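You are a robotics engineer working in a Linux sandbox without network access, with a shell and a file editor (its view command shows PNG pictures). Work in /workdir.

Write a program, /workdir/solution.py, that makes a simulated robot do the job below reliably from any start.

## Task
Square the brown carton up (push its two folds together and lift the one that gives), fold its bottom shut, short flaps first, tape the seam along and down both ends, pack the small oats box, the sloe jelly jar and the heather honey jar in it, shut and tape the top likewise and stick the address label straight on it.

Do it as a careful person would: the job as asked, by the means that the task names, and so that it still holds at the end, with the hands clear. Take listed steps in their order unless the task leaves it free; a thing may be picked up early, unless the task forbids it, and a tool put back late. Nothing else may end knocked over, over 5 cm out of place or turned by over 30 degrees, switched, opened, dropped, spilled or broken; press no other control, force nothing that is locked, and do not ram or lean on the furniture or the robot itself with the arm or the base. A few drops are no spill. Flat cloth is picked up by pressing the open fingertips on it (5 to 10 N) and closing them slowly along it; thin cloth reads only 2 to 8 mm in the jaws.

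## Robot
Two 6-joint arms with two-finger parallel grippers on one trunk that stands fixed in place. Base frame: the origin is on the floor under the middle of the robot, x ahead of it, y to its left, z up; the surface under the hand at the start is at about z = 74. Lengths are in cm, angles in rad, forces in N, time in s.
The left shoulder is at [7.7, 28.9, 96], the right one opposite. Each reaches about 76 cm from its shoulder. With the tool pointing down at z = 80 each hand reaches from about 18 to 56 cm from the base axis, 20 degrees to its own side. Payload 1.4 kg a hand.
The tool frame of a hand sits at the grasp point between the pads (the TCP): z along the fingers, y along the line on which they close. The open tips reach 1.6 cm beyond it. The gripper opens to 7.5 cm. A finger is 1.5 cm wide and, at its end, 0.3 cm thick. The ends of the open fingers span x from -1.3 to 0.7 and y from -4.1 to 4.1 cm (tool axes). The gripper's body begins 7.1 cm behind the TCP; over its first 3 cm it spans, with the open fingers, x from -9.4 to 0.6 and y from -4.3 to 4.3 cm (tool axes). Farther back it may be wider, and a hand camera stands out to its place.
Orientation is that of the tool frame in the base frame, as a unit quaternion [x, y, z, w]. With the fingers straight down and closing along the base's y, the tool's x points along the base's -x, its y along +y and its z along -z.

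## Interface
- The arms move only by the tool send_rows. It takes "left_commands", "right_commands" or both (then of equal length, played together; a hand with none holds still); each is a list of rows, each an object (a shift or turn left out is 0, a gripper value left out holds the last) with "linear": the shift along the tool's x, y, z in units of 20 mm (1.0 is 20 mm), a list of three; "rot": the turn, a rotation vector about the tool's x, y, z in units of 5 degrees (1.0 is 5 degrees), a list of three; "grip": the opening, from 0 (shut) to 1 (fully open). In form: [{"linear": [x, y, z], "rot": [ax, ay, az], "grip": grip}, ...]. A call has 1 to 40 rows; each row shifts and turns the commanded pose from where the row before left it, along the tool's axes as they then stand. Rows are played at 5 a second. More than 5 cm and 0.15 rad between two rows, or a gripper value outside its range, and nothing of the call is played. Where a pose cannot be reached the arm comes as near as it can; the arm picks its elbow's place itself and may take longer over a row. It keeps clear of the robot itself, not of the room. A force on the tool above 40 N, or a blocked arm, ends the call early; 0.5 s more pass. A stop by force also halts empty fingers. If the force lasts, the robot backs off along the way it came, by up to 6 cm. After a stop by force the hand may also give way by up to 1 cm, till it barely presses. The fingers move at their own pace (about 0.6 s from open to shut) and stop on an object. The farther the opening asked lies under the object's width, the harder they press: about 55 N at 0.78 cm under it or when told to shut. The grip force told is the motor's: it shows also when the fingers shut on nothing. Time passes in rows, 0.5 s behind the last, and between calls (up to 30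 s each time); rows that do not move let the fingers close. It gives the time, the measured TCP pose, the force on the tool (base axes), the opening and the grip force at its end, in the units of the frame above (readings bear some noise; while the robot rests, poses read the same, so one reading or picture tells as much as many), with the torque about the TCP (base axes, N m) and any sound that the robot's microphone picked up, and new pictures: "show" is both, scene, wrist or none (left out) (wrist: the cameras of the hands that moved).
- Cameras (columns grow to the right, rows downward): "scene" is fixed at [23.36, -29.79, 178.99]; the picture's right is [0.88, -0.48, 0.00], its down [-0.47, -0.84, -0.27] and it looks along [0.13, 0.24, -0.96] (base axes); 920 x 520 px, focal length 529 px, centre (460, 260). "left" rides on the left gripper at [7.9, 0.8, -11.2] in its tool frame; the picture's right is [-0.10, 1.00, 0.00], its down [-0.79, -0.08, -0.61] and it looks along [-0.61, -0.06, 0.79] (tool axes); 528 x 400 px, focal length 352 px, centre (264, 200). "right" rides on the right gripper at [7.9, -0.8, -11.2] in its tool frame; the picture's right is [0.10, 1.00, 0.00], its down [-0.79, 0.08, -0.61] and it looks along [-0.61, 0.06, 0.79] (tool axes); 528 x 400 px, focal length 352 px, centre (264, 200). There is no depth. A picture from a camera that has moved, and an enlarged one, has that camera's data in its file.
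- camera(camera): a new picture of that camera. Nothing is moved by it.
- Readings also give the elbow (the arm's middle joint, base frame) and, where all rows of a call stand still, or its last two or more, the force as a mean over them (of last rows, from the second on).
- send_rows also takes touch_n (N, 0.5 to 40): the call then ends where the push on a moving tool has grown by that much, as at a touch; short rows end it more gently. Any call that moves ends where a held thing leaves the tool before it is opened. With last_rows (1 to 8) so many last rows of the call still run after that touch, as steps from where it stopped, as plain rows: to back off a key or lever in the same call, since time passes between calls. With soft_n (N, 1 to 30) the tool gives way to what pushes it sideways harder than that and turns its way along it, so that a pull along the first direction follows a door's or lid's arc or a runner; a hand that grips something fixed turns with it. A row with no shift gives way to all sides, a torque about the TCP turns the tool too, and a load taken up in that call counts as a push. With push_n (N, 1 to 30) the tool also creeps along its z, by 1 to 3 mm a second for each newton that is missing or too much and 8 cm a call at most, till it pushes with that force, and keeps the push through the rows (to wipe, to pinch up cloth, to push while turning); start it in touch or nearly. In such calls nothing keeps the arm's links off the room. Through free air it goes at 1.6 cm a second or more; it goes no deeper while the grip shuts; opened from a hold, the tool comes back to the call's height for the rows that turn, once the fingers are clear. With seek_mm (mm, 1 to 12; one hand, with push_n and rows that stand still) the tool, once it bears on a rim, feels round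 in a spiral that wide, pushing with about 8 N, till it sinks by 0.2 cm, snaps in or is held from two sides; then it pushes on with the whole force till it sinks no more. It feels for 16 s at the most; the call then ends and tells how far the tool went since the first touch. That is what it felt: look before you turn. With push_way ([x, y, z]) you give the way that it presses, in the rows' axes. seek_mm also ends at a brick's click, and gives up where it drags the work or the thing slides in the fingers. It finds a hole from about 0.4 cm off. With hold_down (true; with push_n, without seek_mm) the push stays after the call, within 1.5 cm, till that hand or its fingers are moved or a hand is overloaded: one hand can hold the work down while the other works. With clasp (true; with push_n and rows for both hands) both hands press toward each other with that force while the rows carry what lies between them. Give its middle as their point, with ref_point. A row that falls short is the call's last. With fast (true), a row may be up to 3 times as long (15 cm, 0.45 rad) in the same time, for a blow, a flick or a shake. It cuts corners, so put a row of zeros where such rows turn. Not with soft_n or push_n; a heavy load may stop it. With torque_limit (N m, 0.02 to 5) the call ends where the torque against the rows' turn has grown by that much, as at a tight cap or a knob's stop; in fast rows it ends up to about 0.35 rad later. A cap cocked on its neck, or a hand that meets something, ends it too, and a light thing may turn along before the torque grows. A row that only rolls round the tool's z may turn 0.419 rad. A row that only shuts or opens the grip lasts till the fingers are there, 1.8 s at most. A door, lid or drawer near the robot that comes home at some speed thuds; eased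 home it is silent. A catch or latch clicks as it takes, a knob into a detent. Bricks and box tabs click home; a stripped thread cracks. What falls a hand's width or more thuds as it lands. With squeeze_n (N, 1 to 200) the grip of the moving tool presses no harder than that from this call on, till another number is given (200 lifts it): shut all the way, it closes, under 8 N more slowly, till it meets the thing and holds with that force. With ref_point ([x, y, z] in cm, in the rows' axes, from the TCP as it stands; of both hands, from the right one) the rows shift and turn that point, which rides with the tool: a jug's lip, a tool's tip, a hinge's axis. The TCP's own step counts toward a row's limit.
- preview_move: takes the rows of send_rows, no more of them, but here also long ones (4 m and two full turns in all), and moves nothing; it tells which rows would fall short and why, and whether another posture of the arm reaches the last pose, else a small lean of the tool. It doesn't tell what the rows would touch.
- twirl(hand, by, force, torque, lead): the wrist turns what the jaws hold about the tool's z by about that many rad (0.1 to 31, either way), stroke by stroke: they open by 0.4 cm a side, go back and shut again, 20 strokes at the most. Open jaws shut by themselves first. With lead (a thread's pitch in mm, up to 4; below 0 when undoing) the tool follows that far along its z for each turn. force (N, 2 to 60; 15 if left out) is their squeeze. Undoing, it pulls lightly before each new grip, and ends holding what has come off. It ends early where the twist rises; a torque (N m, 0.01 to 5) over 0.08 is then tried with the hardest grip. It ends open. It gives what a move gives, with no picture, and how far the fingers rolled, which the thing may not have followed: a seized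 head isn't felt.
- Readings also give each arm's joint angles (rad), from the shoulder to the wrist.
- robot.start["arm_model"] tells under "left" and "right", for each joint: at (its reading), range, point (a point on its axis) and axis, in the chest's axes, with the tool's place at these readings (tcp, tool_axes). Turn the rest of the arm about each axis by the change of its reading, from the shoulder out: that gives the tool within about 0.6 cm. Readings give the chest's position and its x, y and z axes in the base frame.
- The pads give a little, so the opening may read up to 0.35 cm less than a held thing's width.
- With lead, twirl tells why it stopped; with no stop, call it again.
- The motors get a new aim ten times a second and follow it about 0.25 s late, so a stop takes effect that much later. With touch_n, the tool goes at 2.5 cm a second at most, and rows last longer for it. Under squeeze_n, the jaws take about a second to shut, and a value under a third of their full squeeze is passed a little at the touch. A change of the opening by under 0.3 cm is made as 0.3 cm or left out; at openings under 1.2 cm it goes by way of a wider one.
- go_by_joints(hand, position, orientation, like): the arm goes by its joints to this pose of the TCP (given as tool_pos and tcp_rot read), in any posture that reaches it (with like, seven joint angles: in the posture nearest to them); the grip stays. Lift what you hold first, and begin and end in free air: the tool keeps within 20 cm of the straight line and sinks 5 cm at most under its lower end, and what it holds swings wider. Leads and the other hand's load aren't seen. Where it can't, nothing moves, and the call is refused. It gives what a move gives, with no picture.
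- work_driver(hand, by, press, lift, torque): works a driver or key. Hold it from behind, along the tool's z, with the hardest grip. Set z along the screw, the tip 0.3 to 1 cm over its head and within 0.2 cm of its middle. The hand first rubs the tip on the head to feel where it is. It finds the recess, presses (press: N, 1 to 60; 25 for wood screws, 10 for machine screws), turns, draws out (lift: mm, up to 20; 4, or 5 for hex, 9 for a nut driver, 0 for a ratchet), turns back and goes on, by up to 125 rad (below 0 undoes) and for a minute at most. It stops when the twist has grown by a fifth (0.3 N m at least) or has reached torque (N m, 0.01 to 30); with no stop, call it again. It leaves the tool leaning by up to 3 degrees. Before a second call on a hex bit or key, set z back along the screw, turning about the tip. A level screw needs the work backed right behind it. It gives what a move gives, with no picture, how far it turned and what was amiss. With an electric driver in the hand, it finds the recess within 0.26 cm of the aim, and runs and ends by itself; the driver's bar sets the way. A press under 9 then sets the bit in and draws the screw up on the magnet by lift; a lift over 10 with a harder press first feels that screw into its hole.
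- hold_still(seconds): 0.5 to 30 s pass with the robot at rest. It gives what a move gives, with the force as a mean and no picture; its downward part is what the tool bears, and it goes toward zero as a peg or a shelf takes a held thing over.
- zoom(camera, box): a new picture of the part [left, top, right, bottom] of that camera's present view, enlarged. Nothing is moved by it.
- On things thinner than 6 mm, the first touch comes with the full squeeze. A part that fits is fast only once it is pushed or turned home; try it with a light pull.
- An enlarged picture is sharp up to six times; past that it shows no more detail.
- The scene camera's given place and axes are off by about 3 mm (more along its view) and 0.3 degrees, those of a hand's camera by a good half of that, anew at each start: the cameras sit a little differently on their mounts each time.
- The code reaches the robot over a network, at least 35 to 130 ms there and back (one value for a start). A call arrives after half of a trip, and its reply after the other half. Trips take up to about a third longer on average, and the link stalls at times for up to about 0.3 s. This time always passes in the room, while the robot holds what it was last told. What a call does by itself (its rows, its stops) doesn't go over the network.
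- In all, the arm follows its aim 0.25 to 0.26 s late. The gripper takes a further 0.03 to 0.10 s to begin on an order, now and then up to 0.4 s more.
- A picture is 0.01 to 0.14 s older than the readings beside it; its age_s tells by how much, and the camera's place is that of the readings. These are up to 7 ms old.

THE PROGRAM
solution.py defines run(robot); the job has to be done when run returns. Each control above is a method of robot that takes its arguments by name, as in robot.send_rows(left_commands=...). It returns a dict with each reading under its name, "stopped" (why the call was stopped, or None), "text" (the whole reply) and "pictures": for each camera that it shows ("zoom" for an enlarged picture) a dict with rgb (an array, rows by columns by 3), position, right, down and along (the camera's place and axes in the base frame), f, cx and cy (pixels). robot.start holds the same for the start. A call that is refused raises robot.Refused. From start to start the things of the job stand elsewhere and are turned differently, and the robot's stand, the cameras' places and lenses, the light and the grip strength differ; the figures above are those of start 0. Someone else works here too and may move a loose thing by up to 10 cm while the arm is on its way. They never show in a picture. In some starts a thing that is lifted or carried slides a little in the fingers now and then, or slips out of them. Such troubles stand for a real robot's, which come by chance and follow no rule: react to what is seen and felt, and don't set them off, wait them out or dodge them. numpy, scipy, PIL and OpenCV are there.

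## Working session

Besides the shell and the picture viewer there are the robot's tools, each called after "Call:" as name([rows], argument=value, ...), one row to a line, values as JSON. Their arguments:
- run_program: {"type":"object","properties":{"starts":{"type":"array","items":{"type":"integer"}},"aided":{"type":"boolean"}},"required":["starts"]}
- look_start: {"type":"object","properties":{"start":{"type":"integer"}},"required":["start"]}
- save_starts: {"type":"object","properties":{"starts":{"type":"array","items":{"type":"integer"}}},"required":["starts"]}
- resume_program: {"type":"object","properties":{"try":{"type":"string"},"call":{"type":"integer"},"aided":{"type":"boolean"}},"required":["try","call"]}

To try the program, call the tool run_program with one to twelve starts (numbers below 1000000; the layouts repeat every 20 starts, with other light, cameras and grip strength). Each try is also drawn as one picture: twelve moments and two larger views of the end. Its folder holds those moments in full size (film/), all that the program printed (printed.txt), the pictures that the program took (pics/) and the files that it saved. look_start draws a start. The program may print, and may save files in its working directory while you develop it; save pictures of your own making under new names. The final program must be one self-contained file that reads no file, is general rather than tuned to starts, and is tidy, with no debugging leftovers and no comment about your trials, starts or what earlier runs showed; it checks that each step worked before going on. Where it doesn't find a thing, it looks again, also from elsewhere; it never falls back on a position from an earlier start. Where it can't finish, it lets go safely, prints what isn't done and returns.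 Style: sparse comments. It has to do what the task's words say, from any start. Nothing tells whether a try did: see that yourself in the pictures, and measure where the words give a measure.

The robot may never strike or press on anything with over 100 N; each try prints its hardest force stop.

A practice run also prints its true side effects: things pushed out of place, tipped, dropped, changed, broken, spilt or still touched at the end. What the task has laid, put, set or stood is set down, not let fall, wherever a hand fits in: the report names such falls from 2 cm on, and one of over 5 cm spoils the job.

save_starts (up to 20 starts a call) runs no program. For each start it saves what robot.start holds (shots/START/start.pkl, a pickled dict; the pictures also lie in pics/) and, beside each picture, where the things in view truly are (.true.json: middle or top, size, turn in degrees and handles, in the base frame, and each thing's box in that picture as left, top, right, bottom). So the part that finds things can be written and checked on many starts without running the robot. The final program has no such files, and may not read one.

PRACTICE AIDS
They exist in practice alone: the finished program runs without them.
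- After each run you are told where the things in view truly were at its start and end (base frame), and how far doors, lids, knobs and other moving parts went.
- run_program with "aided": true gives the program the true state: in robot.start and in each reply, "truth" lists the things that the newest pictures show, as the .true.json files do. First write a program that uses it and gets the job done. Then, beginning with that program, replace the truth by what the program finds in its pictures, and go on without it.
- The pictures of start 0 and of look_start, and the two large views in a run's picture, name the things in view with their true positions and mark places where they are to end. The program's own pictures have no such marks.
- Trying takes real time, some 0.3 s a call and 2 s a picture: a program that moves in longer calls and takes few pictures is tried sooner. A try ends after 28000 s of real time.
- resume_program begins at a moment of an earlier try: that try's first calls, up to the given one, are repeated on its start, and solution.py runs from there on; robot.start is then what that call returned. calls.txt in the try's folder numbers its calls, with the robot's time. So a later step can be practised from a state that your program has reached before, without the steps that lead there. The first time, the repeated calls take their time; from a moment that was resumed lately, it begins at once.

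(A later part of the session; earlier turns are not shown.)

```bash
cd /workdir/dev; cat s_open.py s_flaps.py
```

```text
# ---------------------------------------------------------------- squaring the carton up

def pick(hand, variants, blocks, enough=2.0, **how):
    """Of (cost, poses, ...) variants, the one with the best of room and cost, after its room."""
    best = -99.0, -99.0, variants[0]
    for variant in sorted(variants, key=lambda v: v[0]):
        room = enough
        for T in variant[1]:
            if room - variant[0] <= best[0]:
                break
            room = min(room, margin(hand, T, blocks, **how))
        if room - variant[0] > best[0]:
            best = room - variant[0], room, variant
    return best[1:]


def folds(flat):
    e, n = level(flat.a)
    front = flat.wall("front")[0] * [1, 1, 0] + TABLE * Z
    return front - LONG * e, front + (LONG + 2 * SHORT) * e, e, n


def swung(P, e, angle):
    """The right hand's pose once the fold that it pushes at P has swung up to this angle."""
    rise = lambda a: 2 * SHORT * (e * math.cos(rad(a)) + Z * math.sin(rad(a)))
    return tip(apply(P, TIP) + rise(angle) - rise(2), turn(np.cross(Z, e), rad(min(angle / 2, 30))) @ P[:3, :3])


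def opening_hands(flat, blocks, lean=0.05):
    A, C, e, n = folds(flat)
    lefts, rights = [], []
    for k in (0, 0.35, -0.35):
        for s in (-1, 1):
            R = axes(-Z + 0.93 * e + k * n, x=s * n)
            at = [tip(A - d * e + 0.3 * Z, R) for d in (1.3, 3.5)]
            lefts.append((abs(k), at + [backed(at[0], 0, 6), tip(A + 7 * e + 4.5 * Z, turn(n, -0.3) @ R)]))
    for k in (0.1, 0.35, -0.15):
        for s in (-1, 1):
            P = tip(C + 3.2 * e + 0.3 * Z, axes(-Z + lean * e + k * n, x=s * n))
            rights.append((abs(k - 0.1), [P, swung(P, e, 55), pose(-4 * e) @ swung(P, e, 108), tip(C - 9 * e + 4 * Z, turn(n, 0.5) @ P[:3, :3])]))
    return pick("left", lefts, blocks), pick("right", rights, blocks)


def raising(carton, goal, tilt, roll, slant):
    """Poses and openings of the right hand as it takes the upper bottom flap and stands the carton up."""
    a, n = level(carton.a)
    edge = carton.wall("back")[0] + (HINGE["back"] + FLAP) * carton.u + BOARD / 2 * Z + 1 * a
    length, high = 2 * (HINGE["back"] + FLAP), edge[2] - TABLE
    start = edge + length * n - high * Z
    end = start if goal is None else goal.wall("front")[0] * [1, 1, 0] + TABLE * Z + (start - carton.wall("front")[0]) @ a * goal.a
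    spin = 0 if goal is None else wrap(azimuth(goal.a) - azimuth(a))

    def grasp(s, up, pitch, opening, deep=4.0, off=0.0, lift=0.0):
        a, n = level(turn(Z, s * spin) @ carton.a)
        up, pitch = rad(up), rad(pitch)
        at = start + s * (end - start) + (high * math.sin(up) - length * math.cos(up)) * n + (length * math.sin(up) + high * math.cos(up) + lift) * Z
        z, over = n * math.cos(pitch) - Z * math.sin(pitch), n * math.sin(pitch) + Z * math.cos(pitch)
        return tip(at + deep * z + (opening / 2 - off) * over, axes(z - math.tan(rad(slant)) * a, y=roll * over))
    openings = [min(OPENING, 4 * math.tan(rad(tilt * k)) + 0.9) for k in (1, 0.75, 0.5, 0.25, 0)]
    reach = [grasp(0, 0, tilt, OPENING, deep, 2.3) for deep in (-2.5, 1)]
    scoop = [grasp(0, tilt * k / 4, tilt, w) for k, w in enumerate(openings)]
    lift = [grasp(0.5, 62, 62, 0, lift=0.7), grasp(1, 76, 74, 0, lift=0.7), grasp(1, 90, 82, 0)]
    return reach, scoop, openings, lift, grasp(1, 90, 66, 0, -2.5, lift=1)


def raising_hand(carton, goal, blocks):
    variants = []
    for tilt in (45, 55):
        for roll in (1, -1):
            for slant in (0, 20, -20):
                plan = raising(carton, goal, tilt, roll, slant)
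                variants.append(((tilt - 45) / 30 + abs(slant) / 60, plan[0] + plan[1][::4] + plan[3], plan))
    return pick("right", variants, blocks, opening=6.0)


class Opener(Mover):
    def flat_spot(self, flat, blocks):
        """Where the flat carton leaves the hands room to open it and stand it up."""
        here = folds(flat)[0] + LONG * flat.a
        spots = [(0.0, flat)]
        for x in np.arange(30, 58, 2.5):
            for y in np.arange(-30, 1, 2.5):
                for yaw in np.radians(np.arange(-108, -53, 9)):
                    cost = 0.4 + math.hypot(x - here[0], y - here[1]) / 40 + abs(wrap(yaw - azimuth(flat.a)))
                    spots.append((cost, lying((x, y), yaw, rad(2))))
        best = -99.0, flat
        for cost, spot in sorted(spots, key=lambda s: s[0]):
            room, need = 2.0, best[0] + cost
            if room <= need:
                break
            A, C, e, n = folds(spot)
            sheet = vec(*[(*(A + s * e + t * n + Z), 0.2) for s in np.linspace(0, 37, 9) for t in (-12.6, 0, 12.6)])
            room = min(room, clearance(sheet, blocks) + 0.5, sheet[:, 0].min() - self.edge + 5)
            if room > need:
                room = min(room, *(r for r, _ in opening_hands(spot, blocks)))
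            if room > need:
                room = min(room, raising_hand(lying(A + 9 * e, azimuth(e), rad(42)), standing((40, -16), rad(-80), 12.6, rad(55)), blocks)[0] + 0.5)
            if room > need:
                best = room - cost, spot, room
        return best[1:]

    def drag(self, goal):
        (A, _, e, _), (A2, _, e2, _) = folds(self.carton), folds(goal)
        spin = wrap(azimuth(e2) - azimuth(e))

        def at(hand, s, along, lean, up):
            way, n = level(turn(Z, s * spin) @ e)
            middle = A + 18 * e + s * (A2 + 18 * e2 - A - 18 * e)
            return ease(hand, tip(middle + along * way + up * Z, axes(-Z + lean * way + 0.1 * n, x=-n)))
        paths = {}
        for h, along, lean in (("left", -11, 0.35), ("right", 11, -0.1)):
            variants = [(abs(d) / 10, [at(h, s, along + d * SIDE[h], lean, 1) for s in np.linspace(0, 1, 5)]) for d in (0, 3, -3)]
            paths[h] = pick(h, variants, self.around())[1][1]
        self.travel(**{h: backed(p[0], 0, 4) for h, p in paths.items()}, grips={"left": 0, "right": 0})
        self.move(**{h: [backed(p[0], 0, 1), pushing(h, p[0], -6 * Z)] for h, p in paths.items()}, speed=8)
        pull = {h: 2.5 * (p[-1] - p[0])[:3, 3] / max(2, gap(p[0], p[-1])[0]) for h, p in paths.items()}
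        self.move(**{h: [pushing(h, T, pull[h] - 6 * Z) for T in p] for h, p in paths.items()}, speed=7)
        self.move(**{h: [pushing(h, self.at(h), -2 * Z), ease(h, backed(self.at(h), 0, 5))] for h in SIDE}, speed=8)

    def push_open(self, lean):
        A, C, e, n = folds(self.carton)
        (_, (_, left)), (_, (_, right)) = opening_hands(self.carton, self.around(), lean)
        L, R = left[0], right[0]
        self.travel(left=backed(L, 0, 5), right=backed(R, 0, 5), grips={"left": 0, "right": 0})
        self.move(left=[backed(L, 0, 0.8), pushing("left", L, -7 * Z)], right=[backed(R, 0, 0.8), pushing("right", R, -5 * Z)], speed=8)
        L, top = self.at("left"), apply(self.at("right"), TIP)[2]
        R = tip(C + 3.2 * e + (top - TABLE + 0.25) * Z, R[:3, :3])
        self.go("right", backed(R, 0, 0.2), speed=4)
        self.settle("right", R, within=0.15)
        self.shift("right", -5 * e, speed=4)
        self.move(left=pushing("left", L, 8 * e - 7 * Z), right=pushing("right", self.at("right"), -8 * e), speed=6)
        R = self.at("right")

        def press(steps, speed):
            line = lambda a: unit(2 * LONG * e + 2 * SHORT * (e * math.cos(rad(a)) + Z * math.sin(rad(a))))
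            return self.move(left=[pushing("left", L, F * e - 7 * Z) for a, F in steps], speed=speed,
                             right=[pushing("right", swung(R, e, a), -F * line(a)) for a, F in steps])
        press([(9, 12), (9, 28)], 6)
        show(self, 'pressed'); print(apply(self.at('right'),TIP)-apply(R,TIP))
        press([(14, 14), (25, 9), (45, 5), (68, 4), (90, 3), (108, 3)], 8)
        self.look()
        P = self.at("right")
        self.move(left=[backed(L, 1, 1.5), backed(L, 5, 4)], right=[ease("right", pose(d * e + up * Z) @ P) for d, up in ((7, 1.5), (18, 1))], speed=10)

    def stand_up(self, goal):
        room, (_, _, (reach, scoop, openings, lift, away)) = raising_hand(self.carton, goal, self.around()); print('stand room', room)
        self.travel(right=reach[0], grips={"right": OPENING})
        self.go("right", [reach[1], scoop[0]], speed=8)
        path = [blend(A, B, s) for A, B in zip(scoop, scoop[1:]) for s in (0.25, 0.5, 0.75, 1)]
        self.play({"right": path}, {"right": np.interp(np.arange(1, 17) / 4, range(5), openings)})
        self.jaws("right", 0, squeeze_n=25); show(self,'pinch',('right',)); self.look()
        self.go("right", lift[:2], speed=10); self.look()
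        c = self.carton
        foot = c.wall("front")[0] - (HINGE["front"] + FLAP) * c.u
        rest = -math.atan2(c.u @ np.cross(Z, c.a), c.u[2])
        P = self.at("right")
        arc = [pose(foot * [1, 1, 0] + TABLE * Z) @ pose(R=turn(level(c.a)[0], -s * rest)) @ pose(-foot) @ P for s in (0.5, 1)]
        arc = [ease("right", tip(apply(A, TIP), blend(P, lift[2], s)[:3, :3])) for A, s in zip(arc, (0.5, 1))]
        self.go("right", arc, speed=5); show(self,'down',('right',)); self.look()


# ---------------------------------------------------------------- folding an end shut

def tool_ways(tilts=(0, 12, 22, 33, 44)):
    for tilt in tilts:
        for lean in np.radians(np.arange(0, 360, 45 if tilt else 360)):
            for roll in np.radians(np.arange(0, 360, 30)):
                yield turn(np.cross(heading(lean), Z), rad(tilt)) @ turn(Z, roll) @ DOWN


WAYS = np.array(list(tool_ways()))
CREASE = {"left": 34, "right": 34, "front": 54, "back": 54}
ACROSS = {"left": "right", "right": "left", "front": "back", "back": "front"}


def touching(p, R, push):
    """Tool pose whose shut fingertips just meet a surface at p, pushing along `push`."""
    k = R.T @ unit(push)
    return tip(p, R, vec(-0.3 + 0.9 * np.clip(3 * k[0], -1, 1), 0.3 * np.clip(3 * k[1], -1, 1), 1.6))


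def leaning(carton, hand, tilt):
    """Fingers down, camera toward the robot, and the hand leant to its own side."""
    return axes(-Z + math.tan(rad(tilt)) * SIDE[hand] * carton.a, x=-carton.b)


def on_flap(carton, name, along, r, angle, off=0.0):
    """A place on the flap's outer face and the way to push there."""
    middle, way, inward, _ = carton.wall(name)
    f = rad(angle)
    push = inward * math.cos(f) - carton.u * math.sin(f)
    return middle + HINGE[name] * carton.u + along * way + r * (carton.u * math.cos(f) + inward * math.sin(f)) - (BOARD + off) * push, push


def flap_step(carton, name, along, angle, r, off=0.0):
    return (*on_flap(carton, name, along, r, angle, off), carton.but(**{name: rad(angle)}), name + " flap")


def wall_step(carton, name, along, off):
    return (*on_flap(carton, name, along, -1.0, 0, off), carton, name)


def pinching(carton, name, along, tilt, roll, deep=3.4):
    middle, way, inward, _ = carton.wall(name)
    p = middle + (HINGE[name] + FLAP - deep) * carton.u + along * way - BOARD / 2 * inward
    return tip(p, axes(-carton.u + math.tan(rad(tilt)) * way, x=roll * way))


def shearing_hands(now, spot, blocks):
    upright = standing(now.o, azimuth(now.a), 12.6, now.angle)
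    states = [upright.but(blend(upright.T, spot.T, s), a) for s, a in ((0, now.angle), (0.5, rad(65)), (1, rad(90)), (1, rad(120)), (1, rad(148)))]
    rooms, holds = [], {}
    for h, name, places in (("left", "front", (-8.8, -7.5, -6)), ("right", "right", (0, -2, 2))):
        variants = []
        for tilt, roll, along in itertools.product((12, 24, 36, 44), (1, -1), places):
            way = [pinching(c, name, along, tilt, roll) for c in states]
            cramped = max(0, 1.0 + 0.1 - margin(h, way[0], upright.blocks(name + " flap", name), 4.5))
            if holds:
                cramped += max(0, 2 - apart(balls("left", holds["left"][-1]), balls(h, way[-1])))
            variants.append((abs(tilt - 24) / 60 + abs(along - places[0]) / 10 + cramped, way))
        room, (cost, holds[h]) = pick(h, variants, blocks)
        rooms.append(room - cost)
    return rooms + [min(apart(balls("left", A), balls("right", B)) for A, B in zip(*holds.values()))], holds


PLOUGH = (22, 5.6, 0, 5), (42, 5.8, 0, 7.5), (58, 5.7, 0.15, 8.5), (75, 5.0, 0.55, 10.5), (91, 4.3, 1, 15)
HOOK = (30, 30, BOARD, 4.6, 0), (52, 50, BOARD, 4.6, 2), (63, 38, 1.9, 4.8, 9), (73, 16, 3.0, 5.0, 11), (83, -3, 3.7, 5.1, 12), (91, -3, 4.5, 5.2, 19)


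def astride(carton, name, along, tilt, roll, angle, lean, opening, r):
    """Tool pose with the outer fingertip on a flap and the inner one beyond its edge."""
    _, way, inward, _ = carton.wall(name)
    up, across = (carton.u * math.cos(rad(a)) + inward * math.sin(rad(a)) for a in (lean, lean + 90))
    return tip(on_flap(carton, name, along, r, angle)[0] + opening / 2 * across, axes(math.tan(rad(tilt)) * way - up, x=roll * way))


def back_hand(carton, blocks):
    variants = []
    for tilt, roll, along, lean in itertools.product((-33, -22, -10, 0, 12), (1, -1), (3, 5), (0, 10, 20)):
        steps = (0, lean, BOARD, 4.6), (lean, lean, BOARD, 4.6), *(step[:4] for step in HOOK)
        way = [astride(carton, "back", along + 2 * (roll > 0), tilt, roll, *step) for step in steps]
        variants.append((abs(tilt + 22) / 60 + lean / 25 + along / 20, way[1:], way))
    room,v = pick("right", variants, blocks, opening=3.0); print(carton.T[:3,:3].T@v[1][0][:3,2], carton.T[:3,:3].T@v[1][0][:3,0], [why('right',T,blocks,3.0) for T in v[2]])
    return room,v


def front_hand(carton, blocks, other):
    sweep = [block(*carton.but(back=rad(a)).panels()["back flap"]) for a in (25, 45, 65)]
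    variants = []
    for along, tilt, (first, last), roll in itertools.product((-3, -5, -7), (33, 42), ((0, 35), (8, 35), (0, 45), (0, 25)), (0, -20)):
        at = lambda s: turn(carton.a, rad(first + s * (last - first))) @ leaning(carton, "left", tilt) @ turn(Z, -s * rad(roll))
        way = [touching(p, at(s), push) for a, r, s, _ in PLOUGH for p, push in [on_flap(carton, "front", along, r, a)]]
        start = touching(on_flap(carton, "front", along, 5.8, 0, 3.2)[0], at(0), carton.b)
        cramped = max(0, 0.8 - clearance(balls("left", way[-1]), sweep))
        variants.append((cramped + abs(along) / 15 + tilt / 60 + first / 15 + last / 100, [start] + way))
    room,v = pick("left", variants, blocks, other=other); print(v[0], carton.T[:3,:3].T@(apply(v[1][0],TIP)-carton.o), carton.T[:3,:3].T@v[1][0][:3,2], carton.T[:3,:3].T@v[1][-1][:3,2], [why('left',T,blocks,other=other) for T in v[1]])
    return room,v


class Folder(Opener):
    def finger_way(self, hand, steps, wanted, other=None):
        """The hand's best orientation for fingertip steps (place, push, carton, panel pushed)."""
        fixed = self.around()
        raked = lambda c, name: name.endswith("flap") and c.flaps[name[:-5]] < rad(40)
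        scenes = [(fixed + c.blocks(name), [] if raked(c, name) else [block(*c.panels()[name])]) for _, _, c, name in steps]
        best = -99.0, None, None
        for price, R in sorted(((3.5 * gap(pose(R=R), pose(R=wanted))[1], R) for R in turn(Z, azimuth(steps[0][2].a)) @ WAYS), key=lambda w: w[0]):
            room = 1.8
            for (p, push, _, _), (blocks, worked) in zip(steps[::-1], scenes[::-1]):
                if room - price <= best[0]:
                    break
                room = min(room, margin(hand, touching(p, R, push), blocks, worked=worked, other=other))
            if room - price > best[0]:
                best = room - price, room, R
        c=steps[0][2]; print('   finger', hand, c.T[:3,:3].T@best[2][:,2], c.T[:3,:3].T@best[2][:,0], *[why(hand, touching(p, best[2], push), b, worked=w, other=other) for (p,push,_,_),(b,w) in zip(steps,scenes)])
        return best[2]

    def shear(self, spot):
        """Both hands work the creases past square, so that the carton stays square."""
        room, holds = shearing_hands(self.carton, spot, self.around()); print('   shear', room)
        self.travel(**{h: ease(h, backed(way[0], 4.5)) for h, way in holds.items()}, grips={"left": 4.5, "right": 4.5})
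        self.move(**{h: way[0] for h, way in holds.items()}, speed=8)
        self.move(**{h: way[0] for h, way in holds.items()}, rest=2, grips={"left": 0, "right": 0}, squeeze_n=25); show(self,'pinch'); self.look()
        up = lambda T: backed(T, 0, 0.8)
        self.move(**{h: [up(T) for T in way] for h, way in holds.items()}, speed=10); show(self,'sheared'); self.look()
        self.move(**{h: [up(way[3]), up(way[2]), way[2]] for h, way in holds.items()}, speed=10); show(self,'square'); self.look(spot)

    def let_go(self, hand, opening=3.0):
        self.jaws(hand, opening)
        self.go(hand, ease(hand, backed(self.aim[hand], 4.5)), speed=10)

    def pinch(self, hand, name, along):
        carton, other = self.carton, self.cloud(OTHER[hand])
        variants = [(abs(tilt - 25 * SIDE[hand]) / 60 + abs(d) / 6, [pinching(carton, name, along + d, tilt, roll)])
                    for tilt in (-44, -33, -22, -10, 10, 22, 33, 44) for roll in (1, -1) for d in (0, -2, 2)]
        room, (_, (T,)) = pick(hand, variants, self.around() + carton.blocks(name, name + " flap"), opening=4.5, other=other); print('   pinch', round(room,1))
        self.travel(**{hand: ease(hand, backed(T, 4.5))}, grips={hand: 4.5})
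        self.go(hand, T, speed=8)
        self.jaws(hand, 0, squeeze_n=25)

    def rake(self, hand, name, arc, tilt, backing=None):
        """A fingertip takes a flap through the (angle, radius, place along it) steps while the other hand holds the carton."""
        carton, holder = self.carton, OTHER[hand]
        inward, held = carton.wall(name)[2], self.at(holder) if backing is None else backing
        steps = [flap_step(carton, name, arc[0][2], 0, 4.8, 3.0)] + [flap_step(carton, name, along, a, r) for a, r, along in arc]
        R = self.finger_way(hand, steps, leaning(carton, hand, tilt), self.cloud(holder, held))
        if hand == 'left' and name == 'left': R = axes(carton.T[:3,:3] @ vec(0.14, 0.14, -0.98), x=-carton.b)
        start, *way = [touching(p, turn(np.cross(Z, inward), rad(max(0, deg(c.flaps[name]) - 135) / 3)) @ R, push) for p, push, c, _ in steps]
        start = pose(inward) @ start
        while clearance(balls(hand, start)[:-LINKS], [block(*carton.panels()[name + " flap"])]) < 1.5:
            start = pose(-0.5 * inward) @ start
        if backing is None:
            self.travel(**{hand: ease(hand, start)}, grips={hand: 0})
        else:
            self.travel(**{hand: ease(hand, start), holder: ease(holder, pose(2 * inward) @ held)}, grips={hand: 0, holder: 0})
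            self.go(holder, held, speed=8)
        more, brace, drift = 0.0, np.zeros(3), np.zeros(3)
        for (a, r, _), T in zip(arc, way):
            push = on_flap(carton, name, 0, r, max(30, a - 12))[1]
            for _ in range(3):
                force = (CREASE[name] * min(1.25, 0.6 + a / 200) / r + more) * push
                self.move(**{hand: pushing(hand, pose(drift) @ T, force), holder: pushing(holder, held, brace - force * [1, 1, 0] - 2 * Z)}, speed=10)
                drift = inward * ((apply(self.at(holder), TIP) - apply(held, TIP)) @ inward)
                lag = apply(T, TIP) + drift - apply(self.at(hand), TIP)
                if a == arc[-1][0]: self.look()
                more, brace = np.clip(more + 1.5 * lag @ push, 0, 4), 0.6 * brace - drift
                if lag @ push < 0.8:
                    break
        way = [pose(drift) @ T for (a, _, _), T in zip(arc, way) if a > 55]
        self.move(**{hand: way[-2::-1] + [backed(way[0], 0, 4)], holder: held}, speed=15)

    def fold_short(self, hand, most=165):
        """While the other hand pinches the front flap, a fingertip folds the short flap far in, so that it stays level.
        It pushes beside the front flap, or the carton would shear."""
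        self.carton = self.carton.but(angle=math.pi / 2)
        self.rake(hand, hand, [(42, 6.4, -5.7), (62, 6.0, -5.5), (80, 5.5, -5.2), (100, 5.1, -5)] + [(128, 4.9, -5)] * (most > 140) + [(most, 4.9, -5)], 0)

    def fold_long(self):
        """The right hand takes the back flap by its edge; the left ploughs the front flap down with its sloped side and keeps it there."""
        carton, fixed = self.carton, self.around()
        room, (_, _, back) = back_hand(carton, fixed); print('   back', room)
        self.travel(right=ease("right", backed(back[0], 4.5)), grips={"right": 4.5})
        self.go("right", back[0], speed=8)
        self.go("right", back[1], grip=0, rest=3, squeeze_n=25); self.look()
        room, (_, front) = front_hand(carton, fixed, np.vstack([balls("right", T, 3) for T in back[1:]])); print('   front', room)
        self.travel(left=ease("left", front[0]), grips={"left": 0})
        for T, (a, r, _, force) in zip(front[1:], PLOUGH):
            force = force * on_flap(carton, "front", 0, r, max(45, a - 5))[1]
            self.move(left=pushing("left", T, force), right=pushing("right", back[1], -force * [1, 1, 0] - 2 * Z), speed=8)
            print(a, carton.T[:3,:3].T@(apply(T,TIP)-apply(self.at('left'),TIP)), end=''); self.look()
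        for T, (a, lean, opening, r, force) in zip(back[2:], HOOK):
            force = force * on_flap(carton, "back", 0, r, a - 5)[1]
            self.move(left=pushing("left", front[-1], -15 * Z - 0.3 * force * [1, 1, 0]), right=pushing("right", T, force), grips={"right": opening if opening > 1 else 0}, speed=8)
            print(a, carton.T[:3,:3].T@(apply(T,TIP)-apply(self.at('right'),TIP)), end=''); self.look()

    def hold_shut(self, along, force=19):
        """The left hand's open fingers press both long flaps down."""
        carton = self.carton
        variants = [(abs(tilt - 30) / 40, [astride(carton, "front", along, tilt, -1, 90, 0, 5.0, 5.0)]) for tilt in (20, 30, 40)]
        room, (_, (shut,)) = pick("left", variants, self.around(), opening=5.0, other=self.cloud("right")); print('   hold', room, shut[:3,0])
        self.travel(left=backed(shut, 0, 3), grips={"left": 5.0})
        self.go("left", [backed(shut, 0, 0.5), pushing("left", shut, -force * Z)], speed=8)
        self.held = shut

    def lift_off(self, hand):
        self.go(hand, [pushing(hand, self.at(hand), -3 * Z), ease(hand, backed(self.at(hand), 0, 4))], speed=10)
```

```bash
cd /workdir/dev; cat s_tape.py dbg.py; echo ------; cat e15.py; echo -----; cat e18.py
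```

```text
# ---------------------------------------------------------------- taping

ROLLER, WHEEL, WEIGHT = vec(22.9, -3.35, 0), 1.25, vec(11, 1, 0)
GRIP = pose((4.5, 0, -0.9), axes(vec(math.sin(rad(18)), 0, -math.cos(rad(18))), x=X))
GUN = vec((-4.5, 0, 0, 1.7), (-1.5, 0, 0, 1.7), (12.4, 2.6, 0, 3.0), *[(12.4 + 3.3 * math.cos(a), 2.6 + 3.3 * math.sin(a), w, 2.1) for a in np.radians(np.arange(0, 360, 45)) for w in (-1.2, 1.2)],
          *[(u, v, w, 1.3) for u, v in ((22.9, -3.35), (20.5, -1.5), (18, -2.5)) for w in (-1.7, 1.7)])


def gun_at(p, way, slope):
    """The gun with its roller at p; its handle leans by `slope` the way that it goes."""
    u, v = -Z * math.cos(rad(slope)) - way * math.sin(rad(slope)), Z * math.sin(rad(slope)) - way * math.cos(rad(slope))
    return tip(p, np.column_stack([u, v, np.cross(u, v)]), ROLLER)


class Taper(Folder):
    def wielding(self, gun, force=0 * Z):
        roller = apply(inv(self.grip), ROLLER)
        return self.bearing("right", ease("right", gun @ self.grip, roller), (force, roller))

    def take_gun(self):
        T = self.gun @ GRIP
        self.travel(right=backed(T, 0, 7), grips={"right": 6})
        self.go("right", backed(T, 0, 1), speed=8)
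        self.settle("right", T)
        self.jaws("right", 0, squeeze_n=200)
        self.grip, self.home = GRIP, self.at("right")
        self.load["right"] = np.column_stack([apply(inv(GRIP), GUN[:, :3]), GUN[:, 3]])
        self.weight["right"] = [(5 * Z, apply(inv(GRIP), WEIGHT))]
        self.cradle = self.things.pop("gun")
        self.go("right", [self.wielding(self.gun), self.wielding(backed(self.gun, 0, 10))], speed=8)

    def roller(self):
        return apply(self.at("right") @ inv(self.grip), ROLLER)

    def put_gun(self):
        self.grip = GRIP
        gun = self.home @ inv(GRIP)
        self.travel(right=backed(self.home, 0, 9))
        self.go("right", [self.wielding(backed(gun, 0, 2.5)), self.wielding(gun)], speed=5)
        self.go("right", self.home, speed=3)
        self.settle("right", self.home, tries=1)
        self.jaws("right", 6)
        self.load["right"], self.weight["right"], self.things["gun"] = (), (), self.cradle
        self.go("right", ease("right", backed(self.aim["right"], 0, 7)), speed=10)

    def roll(self, *steps):
        """Takes the roller through (along, up, slope, force along, force up) steps."""
        c = self.carton
        self.go("right", [self.wielding(gun_at(c.o + a * c.a + u * c.u, -c.a, slope), fa * c.a + fu * c.u) for a, u, slope, fa, fu in steps], speed=4)

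    def stroke(self):
        """Tapes up the right end and along the seam, while the left hand holds the carton till the tape does."""
        c, top, end = self.carton, HINGE["front"] + BOARD + WHEEL, LONG + BOARD + WHEEL
        low = top - WHEEL - 5.8
        self.travel(right=gun_at(c.o + (end + 6) * c.a + low * c.u, -c.a, -8) @ self.grip); self.sight_gun('start')
        self.roll((end + 2, low, -8, 0, 0)); self.sight_gun('near')
        self.roll((end, low, -8, -5, 0), (end, top - 1.5, -8, -5, 0.5)); self.sight_gun('up', False)
        self.roll((end, top + 0.35, -8, -1.5, 0.5), (end - 1.3, top + 0.35, -6, -1, -0.5), (10, top, -3, -1, -5), (4, top, 5, -1, -6)); self.sight_gun('top')
        self.go("left", [pushing("left", self.held, -5 * Z), backed(self.held, 0, 3)], speed=8)
        self.travel(left=ASIDE["left"])
        self.roll((-3, top, 5, -1, -6), (-9.3, top, 5, -1, -6)); self.sight_gun('end')
        for slope in (-15, -30, -42, -52, -60):
            self.roll((-9.3, top, slope, 0, -5)); self.sight_gun('cut')
        self.roll((-9.3, top, -55, 0, 0), (-9.3, top + 5, -40, 0, 0)); self.sight_gun('off')


# ---------------------------------------------------------------- turning the carton

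def spinning_hands(carton, spot, by, blocks):
    """Two fingertips that turn the carton from opposite walls as they take it to the spot."""
    states = [carton.but(pose(carton.o + s * (vec(*spot[:2], carton.o[2]) - carton.o), turn(Z, s * by) @ carton.T[:3, :3])) for s in np.linspace(0, 1, 7)]
    plans = []
    for walls in itertools.permutations(HINGE, 2):
        if ACROSS[walls[0]] != walls[1]:
            continue
        rooms, ways = [], {}
        for hand, name in zip(SIDE, walls):
            variants = []
            for roll, tilt, lean in itertools.product((1, -1), (0.2, 0.45, 0.7), (0, 0.45, -0.45)):
                way = []
                for c in states:
                    middle, _, inward, half = c.wall(name)
                    along = np.cross(inward, Z)
                    p = middle + math.copysign(half - 2, by) * along + 2.8 * Z - BOARD * inward
                    way.append((touching(p, axes(tilt * inward + lean * along - Z, x=roll * along), inward), inward))
                cramped = max(0, 1.2 - margin(hand, way[0][0], worked=carton.blocks()))
                variants.append((tilt + abs(lean) + cramped, [T for T, _ in way[::2]], way))
            room, (cost, _, ways[hand]) = pick(hand, variants, blocks)
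            rooms.append(room - cost)
        rooms += [apart(balls("left", A), balls("right", B)) - 3.5 for (A, _), (B, _) in zip(*ways.values())]
        plans.append((min(rooms), ways, states[-1]))
    return max(plans, key=lambda plan: plan[0])


class Turner(Taper):
    def spin(self, spot, by):
        room, ways, after = spinning_hands(self.carton, spot, by, self.around()); print('   spin', room)
        self.travel(**{h: ease(h, pose(4 * Z - 2 * way[0][1]) @ way[0][0]) for h, way in ways.items()}, grips={"left": 0, "right": 0})
        self.move(**{h: [pose(-2 * way[0][1]) @ way[0][0]] + [pushing(h, T, 0.8 * inward) for T, inward in way] for h, way in ways.items()}, speed=8)
        self.move(**{h: [ease(h, pose(up * Z - 2.5 * way[-1][1]) @ way[-1][0]) for up in (0, 5)] for h, way in ways.items()}, speed=10)
        self.look(after)


import pickle, os
np.set_printoptions(precision=2, suppress=True, linewidth=160, legacy='1.25')
QUIET = False
def show(rig, tag, hands=('left','right')):
    if QUIET: return
    s = f"[{rig.last['time']:.1f}] {tag}"
    for h in hands:
        T, C = rig.at(h), rig.aim[h]
        s += f" | {h[0]} {np.round(T[:3,3],1)} e{np.round(T[:3,3]-C[:3,3],1)} r{deg(gap(T,C)[1]):.1f} F{np.round(rig.force(h)).astype(int)} w{rig.width(h):.2f}"
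    if rig.last['stopped']: s += ' STOP ' + rig.last['stopped'][:110]
    t = rig.last['text']
    for line in t.split('\n'):
        if not (line.startswith(('time','left_','right_','chest','left joints','right joints','stopped'))): s += ' // ' + line[:200]
    print(s)
_scene = {}
def snap(rig, c, span=50):
    if 'p' not in _scene:
        _scene['p'] = rig.robot.start.get('pictures',{}).get('scene') or rig.picture('scene')
    p = _scene['p']
    u, v = project(p, c); k = p['f'] / ((np.asarray(c)-p['position'])@p['along']) * span / 2
    kx = k*920/520
    u = np.clip(u, min(kx,460), 920-min(kx,460)); v = np.clip(v, min(k,260), 520-min(k,260))
    return rig.picture('scene', [max(0,u-kx), max(0,v-k), min(920,u+kx), min(520,v+k)])
def truth(rig, name, fresh=None):
    src = fresh if fresh is not None else rig.last
    for t in src.get('truth') or []:
        if t['name'] == name: return t
def carton_state(rig, tag=''):
    if QUIET: return
    T = rig.robot.zoom(camera='scene', box=[0,0,920,520]).get('truth') if False else rig._truth
    s = tag
    for t in T:
        n = t['name']
        if n == 'brown carton': s += f" front{t['centre']} yaw{t['yaw']} tilt{t['tilt']}"
        elif n.startswith('brown carton') and 'now' in t: s += ' ' + ''.join(w[0] if w not in('bottom','top','back') else {'bottom':'B','top':'T','back':'k'}[w] for w in n.split()[2:]) + f"={t['now']:.1f}"
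        elif n == 'red tape gun': s += f" gun{t['centre']} yaw{t['yaw']} tilt{t['tilt']}"
    print('   truth:', s)
LOG = []
def _pic(self, camera, box=None):
    r = self.robot.camera(camera=camera) if box is None else self.robot.zoom(camera=camera, box=[int(round(b)) for b in box])
    self._truth = r.get('truth') or []
    LOG.append({'cam':camera,'truth':self._truth,'left':self.at('left'),'right':self.at('right'),'aim':dict(self.aim),'last':{k:v for k,v in self.last.items() if k!='pictures'}})
    if not QUIET: pickle.dump(LOG, open('log.pkl','wb'))
    return r['pictures'][camera if box is None else 'zoom']
Rig.picture = _pic
def view_pose(hand, target, dirs, dists=(24,28,20,32), row=90):
    """best reachable tool pose whose camera sees target at the given row, looking along one of dirs"""
    p, Rm = mount(hand)
    best = None
    for d in dirs:
        d = unit(d)
        for dist in dists:
            for roll in np.arange(0, 360, 15):
                x0 = np.cross(d, Z) if abs(d[2]) < 0.99 else Y
                Rc = axes(d, x=turn(d, rad(roll)) @ x0) @ turn(X, -math.atan((200-row)/352))
                R = Rc @ Rm.T
                T = pose(np.asarray(target) - d*dist - R @ p, R)
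                q, room = solve(hand, T)
                low = min(apply(T, vec(a,b,c))[2] for a,b,c in [(0,4,2),(0,-4,2),(-9.4,4.5,-7),(-9.4,-4.5,-7),(9,0,-11)])
                sc = min(room,0.3) - 0.02*abs(q[5]) - 0.002*abs(dist-dists[0]) - max(0, 78-low)
                if best is None or sc > best[0]: best = (sc, T)
    if best[0] < -0.04: print('  ! view pose poor', best[0])
    return best[1]
def best_roll(hand, p, z, y):
    c = [tip(p, axes(z, y=s*np.asarray(y))) for s in (1, -1)]
    return max(c, key=lambda T: min(solve(hand, T)[1], 0.3) - 0.01*abs(solve(hand, T)[0][5]))[:3,:3]

def choose(hand, points, z, y=None, x=None, cone=25, at=TIP):
    """orientation near the wanted one that keeps room at all points"""
    best = None
    for R0 in ([axes(z, y=s*np.asarray(y)) for s in (1,-1)] if y is not None else [axes(z, x=x)]):
        for a in np.linspace(-cone, cone, 7):
            for b in np.linspace(-cone, cone, 7):
                for c in (-cone, 0, cone):
                    rv = np.radians([a,b,c]); R = R0 @ Rotation.from_rotvec(rv).as_matrix()
                    sc = min(0.2, min(solve(hand, tip(p, R, at))[1] for p in points))*5 - np.linalg.norm(rv)
                    if best is None or sc > best[0]: best = (sc, R)
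    return best[1]

KP = vec(80,80,80,10,10,10)
def jac(hand, T, at):
    q = solve(hand, T)[0]; p = apply(chain(hand,q)[0], at)
    return q, np.column_stack([(apply(chain(hand, q+1e-4*d)[0], at)-p)/1e-4 for d in np.eye(6)])
def loaded(hand, T, F, at=TIP):
    """aim that puts the tool at T while it pushes with F"""
    q, J = jac(hand, T, at)
    return chain(hand, q + J.T@np.asarray(F,float)/100/KP)[0]
def flat_frame(robot):
    t = [t for t in robot.start['truth'] if t['name']=='brown carton back wall'][0]
    yaw = [t for t in robot.start['truth'] if t['name']=='brown carton inside'][0]['yaw']
    e = vec(math.cos(rad(yaw)), math.sin(rad(yaw)), 0); n = np.cross(Z, e)
    return vec(*t['centre'][:2], 74) - 15*e, e, n
def peek(rig, tag=''):
    rig.picture('scene'); carton_state(rig, tag)

RESUME = None
class Counting:
    def __init__(s, robot, n=0):
        s.r, s.n, s.start, s.Refused = robot, n, robot.start, robot.Refused
    def __getattr__(s, name):
        f = getattr(s.r, name)
        def g(**k):
            out = f(**k); s.n += 1
            return out
        return g
def begin(robot):
    rig = Job(Counting(robot, RESUME['n'] if RESUME else 0))
    if RESUME:
        rig.aim = RESUME['aim']; rig.last = RESUME['last']; _scene.update(RESUME['scene']); rig.__dict__.update(thaw(RESUME.get('mem',{})))
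    return rig, (RESUME['state'] if RESUME else None)
def ck(rig, name, state=None):
    if QUIET: return
    sc = {'p': {k:v for k,v in _scene['p'].items() if k!='rgb'}} if 'p' in _scene else {}
    pickle.dump({'n':rig.robot.n,'aim':rig.aim,'last':{k:v for k,v in rig.last.items() if k!='pictures'},'state':state,'scene':sc,'name':name,'mem':freeze({k:v for k,v in rig.__dict__.items() if k not in ('robot','last','aim','_truth')})}, open(f'ck_{name}.pkl','wb'))
    print(f'-- ck {name} call {rig.robot.n}')
def thing(rig, name):
    for t in (getattr(rig,'_truth',None) or []) + (rig.robot.start.get('truth') or []):
        if t['name'] == name: return t
def others(rig, skip=('brown carton','small oats','sloe','heather','label feeder')):
    if QUIET: return
    for t in rig._truth:
        if not t['name'].startswith(skip): print('     ', {k:v for k,v in t.items() if k not in ('box',)})
def gun_true(g, guess):
    def res(x):
        R=Rotation.from_rotvec(x).as_matrix()@guess[:3,:3]
        h=np.array(g['handles'][0]); c=np.array(g['centre'])
        half=np.abs(R[2])@vec(30.7,12.5,5.8)/2
        return np.r_[(R@vec(9.4,1.65,0)-(c-h))/0.1, wrap(math.atan2(R[1,0],R[0,0])-rad(g['yaw']))*57/0.4*math.hypot(R[0,0],R[1,0]), (deg(math.acos(np.clip(R[2,2],-1,1)))-g['tilt'])/0.4, (2*half-(g['foot_top_z'][1]-g['foot_top_z'][0]))/0.1]
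    s=least_squares(res,np.zeros(3)+1e-3)
    return pose(g['handles'][0],Rotation.from_rotvec(s.x).as_matrix()@guess[:3,:3])
def burdened(hand, T, loads):
    """aim that puts the tool at T under outside forces [(point in tool axes, force)]"""
    q = solve(hand, T)[0]; tau = np.zeros(6)
    for at, F in loads:
        tau += jac(hand, T, at)[1].T @ np.asarray(F,float)/100
    return chain(hand, q - tau/KP)[0]

def carton_true(rig):
    """frame (a: left to right, b: front to back, c) and wall angle from the truth of the newest picture"""
    T = {t['name'][13:]:t for t in rig._truth if t['name'].startswith('brown carton')}
    th = [t['now'] if k != 'back wall' else 180-t['now'] for k,t in T.items() if k.endswith('wall')]
    def parts(x):
        a, b, c = Rotation.from_rotvec(x[3:6]).as_matrix().T; c = -c
        s = a*math.cos(x[6]) + b*math.sin(x[6]); m = a*math.sin(x[6]) - b*math.cos(x[6])
        W = {'front':(-7.5*s,-b,5.08),'back':(7.5*s,b,5.08),'left':(-11*a,-m,4.62),'right':(11*a,m,4.62)}
        out = []
        for k,t in T.items():
            w = k.split()
            if k == '': out.append(x[:3]+W['front'][0]+0.175*W['front'][1]-t['centre'])
            elif k.endswith('wall'): out.append(x[:3]+W[w[0]][0]+0.175*W[w[0]][1]-t['centre'])
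            elif k.endswith('flap'):
                up = c if w[1]=='top' else -c; o,nrm,h = W[w[0]]; f = rad(t['now'])
                out.append(x[:3]+o+h*up+3.8*(up*math.cos(f)-nrm*math.sin(f))+0.175*(nrm*math.cos(f)+up*math.sin(f))-t['centre'])
        return np.r_[np.concatenate(out), [10*(x[6]-rad(v)) for v in th]]
    best = min((least_squares(parts, np.r_[40,-20,82,r,1.3]) for r in Rotation.random(6,random_state=1).as_rotvec()), key=lambda s:s.cost)
    a, b, c = Rotation.from_rotvec(best.x[3:6]).as_matrix().T
    flaps = {k.split()[0][0].replace('b','k')+k.split()[1][0].upper():t['now'] for k,t in T.items() if k.endswith('flap')}
    print(f"   o{np.round(best.x[:3],1)} yaw{deg(math.atan2(a[1],a[0])):.0f} {np.round(-c,2) if abs(c[2])<0.999 else ''} th{deg(best.x[6]):.1f}", ' '.join(f'{k}={v:.0f}' for k,v in sorted(flaps.items(), key=lambda kv:kv[0][::-1]) if abs(v)>3.5))
    return best.x[:3], a, b, -c, best.x[6], flaps
def spy(rig, fake=None):
    rig.picture('scene')
    return fake if QUIET else carton_true(rig)

_play = Rig.play
def _play2(self, paths, grips=None, **o):
    stop = _play(self, paths, grips, **o)
    if not QUIET and 'heard' in self.last['text']: print('   ~', self.last['time'], [l for l in self.last['text'].split('\n') if 'heard' in l])
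    if stop and not QUIET:
        extra = [l[:220] for l in self.last['text'].split('\n') if not l.startswith(('time','left','right','chest'))]
        print('   ! stop at', self.last['time'], str(stop)[:200], extra if not self.last['stopped'] else '')
    return stop
Rig.play = _play2

def freeze(x):
    if isinstance(x, Carton): return ('CARTON', x.T, x.angle, x.flaps, x.lower)
    if isinstance(x, dict): return {k:freeze(v) for k,v in x.items() if k!='rgb'}
    return x
def thaw(x):
    if isinstance(x, tuple) and len(x)==5 and isinstance(x[0],str) and x[0]=='CARTON': return Carton(*x[1:])
    if isinstance(x, dict): return {k:thaw(v) for k,v in x.items()}
    return x
def true_things(rig):
    for t in (rig.robot.start.get('truth') or []) + (getattr(rig,'_truth',None) or []):
        n = t['name']
        if n in ('small oats box','label feeder') or n.endswith('jar'):
            rig.things[n] = [block(pose(t['centre'], turn(Z,rad(t['yaw']))), t['size'], 2.4 if n.endswith('jar') else 0)]
        elif n == 'address label': rig.things[n] = [block(pose(t['centre'], turn(Z,rad(t['yaw']))), t['size'])]
        elif n == 'carton leaflet':
            rig.things[n] = [block(pose(t['centre'], turn(Z,rad(t['yaw'])))@pose((0,-3.8,0),turn(X,rad(-20))), (42,2,28.2))]
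        elif n == 'red tape gun' and t['tilt'] < 3 and t['centre'][2] < 77.5:
            G = pose(t['handles'][0], turn(Z,rad(t['yaw']))); rig.gun = G
            rig.things['gun'] = [block(G,(12,3.2,2.4)), block(G@pose((12.4,2.6,0)),(10.7,10.7,5.8),2.5), block(G@pose((20,-2,0)),(9,6,5.8))]
def true_carton(rig, guess, end='B'):
    rig.picture('scene')
    if QUIET: return guess
    o,a,b,c,th,fl = carton_true(rig); true_things(rig)
    cands=[]
    for end,other,u in (('B','T',-c),('T','B',c)):
        for sa in (1,-1):
            bb=np.cross(u,sa*a); sb=np.sign(bb@b)
            names=dict(zip('lr',('left','right')[::sa])); names.update(zip('fk',('front','back')[::int(sb)]))
            T=pose(o,np.column_stack([sa*a,bb,u]))
            cands.append(Carton(T, th if sa*sb>0 else math.pi-th, {n:rad(fl.get(k+end,deg(guess.flaps[n]))) for k,n in names.items()}, {n:rad(fl.get(k+other,deg(guess.lower[n]))) for k,n in names.items()}))
    return min(cands,key=lambda k:gap(k.T,guess.T)[1])

def why(hand, T, blocks=(), opening=0.0, load=(), worked=(), other=None):
    q, room = solve(hand, T); joints = chain(hand, q)[1]; cloud = balls(hand, T, opening, load, joints)
    upper = np.column_stack([np.linspace(joints[0], joints[1], 8), [4.1] * 8])
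    d = {'j%d'%np.argmin(np.minimum(q-LOW,HIGH-q)) if room>=np.minimum(q-LOW,HIGH-q).min()-1e-9 else 'reach':30*room, 'stand':clearance(cloud[:-7],[STAND]), 'self':apart(cloud[:-12],cloud[-7:]), 'worked':1+clearance(cloud[TIPS:],worked), 'other':99 if other is None else apart(cloud,other)-1.5,
         'table':1.0 + (cloud[TIPS:, 2] - cloud[TIPS:, 3]).min() - TABLE}
    for i,b in enumerate(blocks): d['b%d'%(i-len(blocks))] = clearance(cloud,[b])
    k = min(d,key=d.get); return f'{k}:{d[k]:.1f}'

class Job(Turner):
    def look(self, guess=None):
        self.carton = true_carton(self, guess or self.carton)
        return self.carton
    def sight_gun(self, tag='', fix=True):
        import io,contextlib
        if QUIET: return
        with contextlib.redirect_stdout(io.StringIO()): c = self.look()
        g = thing(self,'red tape gun'); T = gun_true(g, self.at('right')@inv(self.grip))
        M = c.T[:3,:3].T; r = M@(apply(T,ROLLER)-c.o); m = M@(apply(self.at('right')@inv(GRIP),ROLLER)-c.o)
        print('  ', tag, 'o',np.round(c.o[:2],1),round(deg(azimuth(c.a))),'roller', np.round(r,1), 'nominal-true', np.round(m-r,1), 'psi %.0f' % deg(math.atan2(T[:3,0]@c.a, -T[2,0])), 'w', np.round(M@T[:3,2],2))
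        if fix: self.grip = inv(T)@self.at('right')
------

class Job(Taper):
    end = 'B'
    def look(self, guess=None):
        self.carton = true_carton(self, guess or self.carton, self.end)
        return self.carton
def run(robot):
    rig, st = begin(robot); at = RESUME['name'] if RESUME else 'start'
    if QUIET and True: rig.look = lambda g=None: setattr(rig,'carton',g or rig.carton)
    if at == 'lying':
        goal = standing((40,-16),rad(-80),12.6,rad(45))
        rig.stand_up(goal); rig.let_go('right',5); rig.look(goal); ck(rig,'stand'); at = 'stand'
    if at == 'stand':
        rig.shear(standing((38,-12),rad(-75),12.6)); ck(rig,'square'); at = 'square'
    if at == 'square':
        rig.let_go('right'); rig.look()
        rig.fold_short('right'); rig.look(rig.carton.but(right=1.5))
        if rig.carton.flaps['right']<1.2: return
        rig.let_go('left'); rig.travel(left=ease('left',pose(-7*rig.carton.a)@rig.aim['left'])); rig.pinch('right','front',8); rig.look()
        rig.fold_short('left'); rig.look(rig.carton.but(left=1.5)); ck(rig,'short'); at = 'short'
        if rig.carton.flaps['left']<1.2: return
    if at == 'short':
        rig.let_go('right'); rig.travel(left=ease('left',pose(-6*rig.carton.a-8*rig.carton.b)@rig.aim['left'])); rig.look(); rig.fold_long(); rig.look(rig.carton.but(front=0.8,back=0.8)); ck(rig,'long'); at='long'
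        if min(rig.carton.flaps['front'],rig.carton.flaps['back'])<0.6: return
    if at == 'long':
        rig.hold_shut(-7); rig.look()
        rig.go('right',[pushing('right',rig.at('right'),-3*Z),backed(rig.at('right'),0,5)],speed=10); rig.look(); ck(rig,'held'); at='held'
    if at == 'held':
        rig.take_gun(); show(rig,'gun'); c=rig.look()
        rig.travel(right=rig.wielding(gun_at(c.o+16*c.a,-c.a,-8))); show(rig,'ready'); rig.look(); ck(rig,'gun'); snap(rig,c.o+8*c.a,45); rig.picture('left')
-----
def run(robot):
    rig, st = begin(robot); at = RESUME['name']
    if at=='held':
        rig.take_gun(); rig.stroke(); ck(rig,'cut'); rig.put_gun(); rig.look(); others(rig); ck(rig,'put')
        for k in range(3):
            rig.spin((38,-13), (rad(105)-azimuth(rig.carton.a))/(3-k))
        rig.look(rig.carton.but(rig.carton.T@pose(R=turn(Z,math.pi)))); ck(rig,'spun')
        rig.hold_shut(-7); rig.take_gun(); rig.stroke(); rig.put_gun(); rig.look(); others(rig); ck(rig,'taped'); snap(rig,rig.carton.o,40)
```

```bash
cd /workdir/dev; cat e14.py; cat res.py; cat build.sh; cat mock.py; cat s6.py; ls ../runs | tail -3
```

```text
import re
def preview(rig, hand, path):
    path = [rig.aim[hand]] + list(path); rows = []
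    for A, B in zip(path, path[1:]):
        s = inv(A) @ B
        rows.append({"linear": (s[:3,3]/2).tolist(), "rot": (rotvec(s[:3,:3])/rad(5)).tolist()})
    return rig.robot.preview_move(**{hand+'_commands': rows})
def run(robot):
    rig, st = begin(robot)
    rig.swing(left=chain('left',vec(-0.15,-0.3,1.75,1.3,1.3,-1.45))[0], grips={'left':0})
    rig.go('right', pose(vec(36,-25,96),DOWN))
    out = []; rs = np.random.RandomState(0)
    for w in (7.5, 0):
        rig.jaws('right', w); k = 0
        while k < 150:
            y, z = rs.uniform(-50,10), rs.uniform(76,100)
            R = Rotation.from_rotvec(np.r_[rs.uniform(-0.8,0.8,2),0]).as_matrix() @ turn(Z, rs.uniform(-2.2,2.2)) @ DOWN
            path = [pose(vec(x,y,z),R) for x in np.arange(38,8,-0.8)]
            path = [T for T in path]
            ok = [solve('right',T)[1] > 0.03 for T in path]
            n = ok.index(False) if False in ok else len(ok)
            if n < 18: continue
            k += 1
            r = preview(rig,'right',path[:n]); out.append((w, path[:n], r['text']))
    pickle.dump(out, open('probe.pkl','wb'))
import sys,glob,pickle,base64
run=glob.glob('/workdir/runs/%03d_*'%int(sys.argv[1]))[0]
b=open(f'{run}/ck_{sys.argv[2]}.pkl','rb').read()
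open('/workdir/dev/resume.py','w').write(f"import base64\nRESUME = pickle.loads(base64.b64decode({base64.b64encode(b)!r}))\n")
print(run.split('/')[-1], 'call', pickle.loads(b)['n'])
#!/bin/bash
# usage: build.sh part1.py part2.py ... -> ../solution.py
cd /workdir/dev
cat "$@" > ../solution.py
python3 -m py_compile ../solution.py && echo built
"""Kinematic dry run of solution.py: only checks reach and row limits."""
import sys, pickle, json, numpy as np, importlib.util, os
from scipy.spatial.transform import Rotation
spec = importlib.util.spec_from_file_location('sol', '/workdir/solution.py'); sol = importlib.util.module_from_spec(spec); spec.loader.exec_module(sol)
class Mock:
    class Refused(Exception): pass
    def __init__(s, n, start=None):
        s.start = pickle.load(open(f'/workdir/shots/{n}/start.pkl','rb'))
        T = {}
        for c in ['scene','left','right']:
            for t in json.load(open(f'/workdir/shots/{n}/pics/000_{c}.true.json'))['things']: T[t['name']] = t
        s.start['truth'] = list(T.values())
        if start: s.start.update(start)
        s.T = {h: sol.pose(s.start[h+'_tool_pos'], Rotation.from_quat(s.start[h+'_tcp_rot']).as_matrix()) for h in sol.SIDE}
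        if getattr(sol,'RESUME',None): s.T = {h: T.copy() for h,T in sol.RESUME['aim'].items()}
        s.t = 0; s.n = 0; s.w = {h: s.start[h+'_width'] for h in sol.SIDE}
    def reply(s):
        r = dict(s.start); r['time'] = s.t; r['text'] = ''; r['stopped'] = None
        for h in sol.SIDE:
            r[h+'_tool_pos'] = s.T[h][:3,3].tolist(); r[h+'_tcp_rot'] = Rotation.from_matrix(s.T[h][:3,:3]).as_quat().tolist(); r[h+'_width'] = s.w[h]
        r['pictures'] = dict(s.start['pictures']); r['pictures']['zoom'] = r['pictures']['scene']
        return r
    def send_rows(s, left_commands=None, right_commands=None, **o):
        s.n += 1
        for h, rows in (('left', left_commands), ('right', right_commands)):
            if not rows: continue
            assert len(rows) <= 40
            worst = (9, None)
            for r in rows:
                l, a = np.array(r.get('linear',[0,0,0]))*2, np.array(r.get('rot',[0,0,0]))*np.radians(5)
                assert np.linalg.norm(l) <= 5.001 and np.linalg.norm(a) <= 0.1501, (l, a)
                s.T[h] = s.T[h] @ sol.pose(l, Rotation.from_rotvec(a).as_matrix())
                if 'grip' in r: s.w[h] = r['grip']*7.5
                q, room = sol.solve(h, s.T[h])
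                if room < worst[0]: worst = (room, q, s.T[h][:3,3])
            if worst[0] < 0.04: print('MOCK call', s.n, h, 'room %.2f' % worst[0], np.round(worst[1],2), np.round(worst[2],1))
        s.t += len(left_commands or right_commands)/5 + 0.6
        return s.reply()
    def camera(s, **k): s.n += 1; return s.reply()
    zoom = hold_still = camera
if __name__ == '__main__':
    os.chdir('/tmp'); sol.QUIET = True
    start = pickle.load(open(sys.argv[2],'rb')) if len(sys.argv) > 2 else None
    m = Mock(int(sys.argv[1]), start); sol.run(m); print('mock time', round(m.t), 'calls', m.n)
import sys; sys.path.insert(0,'/workdir')
from solution import *
def rolled(c0, ang, shift):
    R = turn(c0.a, ang)@c0.T[:3,:3]
    c = c0.but(pose(c0.o+shift,R)); low=c.cloud()[:,2].min()-0.2
    return c.but(pose((TABLE+0.8-low)*Z)@c.T)
def clasp(c,hand,beta,n,roll):
    inward = c.a*SIDE[hand]
    z = math.cos(beta)*inward+math.sin(beta)*n
    return touching(c.o-(LONG+BOARD)*inward, axes(z,y=roll*np.cross(inward,n)), inward)
for yaw,xy in ((-75,(38,-13)),(-90,(40,-8))):
  for total,a0 in ((90,0),(90,90),(180,0)):
    for sign in (1,-1):
      out=f'{yaw} {total} from {a0} sign {sign}'
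      for dx in (0,6):
        c0=standing(xy,rad(yaw),12.6).but(front=1.57,back=1.57,left=1.57,right=1.57)
        ss=np.linspace(0,1,total//30+1)
        cs=[rolled(c0,sign*rad(a0+total*s), dx*c0.b*(s if sign>0 else 1-s)) for s in ss]
        for hand in SIDE:
            best=(-99,)
            for beta in (20,32,45,58):
                for mid in range(-30,91,15):
                    for roll in (1,-1):
                        n0=-Z*math.cos(rad(mid))+c0.b*math.sin(rad(mid))
                        Ts=[clasp(c,hand,rad(beta),turn(c0.a,sign*rad(total*(s-0.5)))@n0,roll) for c,s in zip(cs,ss)]
                        m=4
                        for T,c in zip(Ts,cs):
                            m=min(m,margin(hand,T,(),6,worked=c.blocks()) )
                            if m<=best[0]: break
                        if m>best[0]: best=(m,beta,mid,roll)
            out+=f' | dx{dx} {hand[0]} {best[0]:.1f}{best[1:]}'
      print(out)
063_start8
063_start9
064_start7
```

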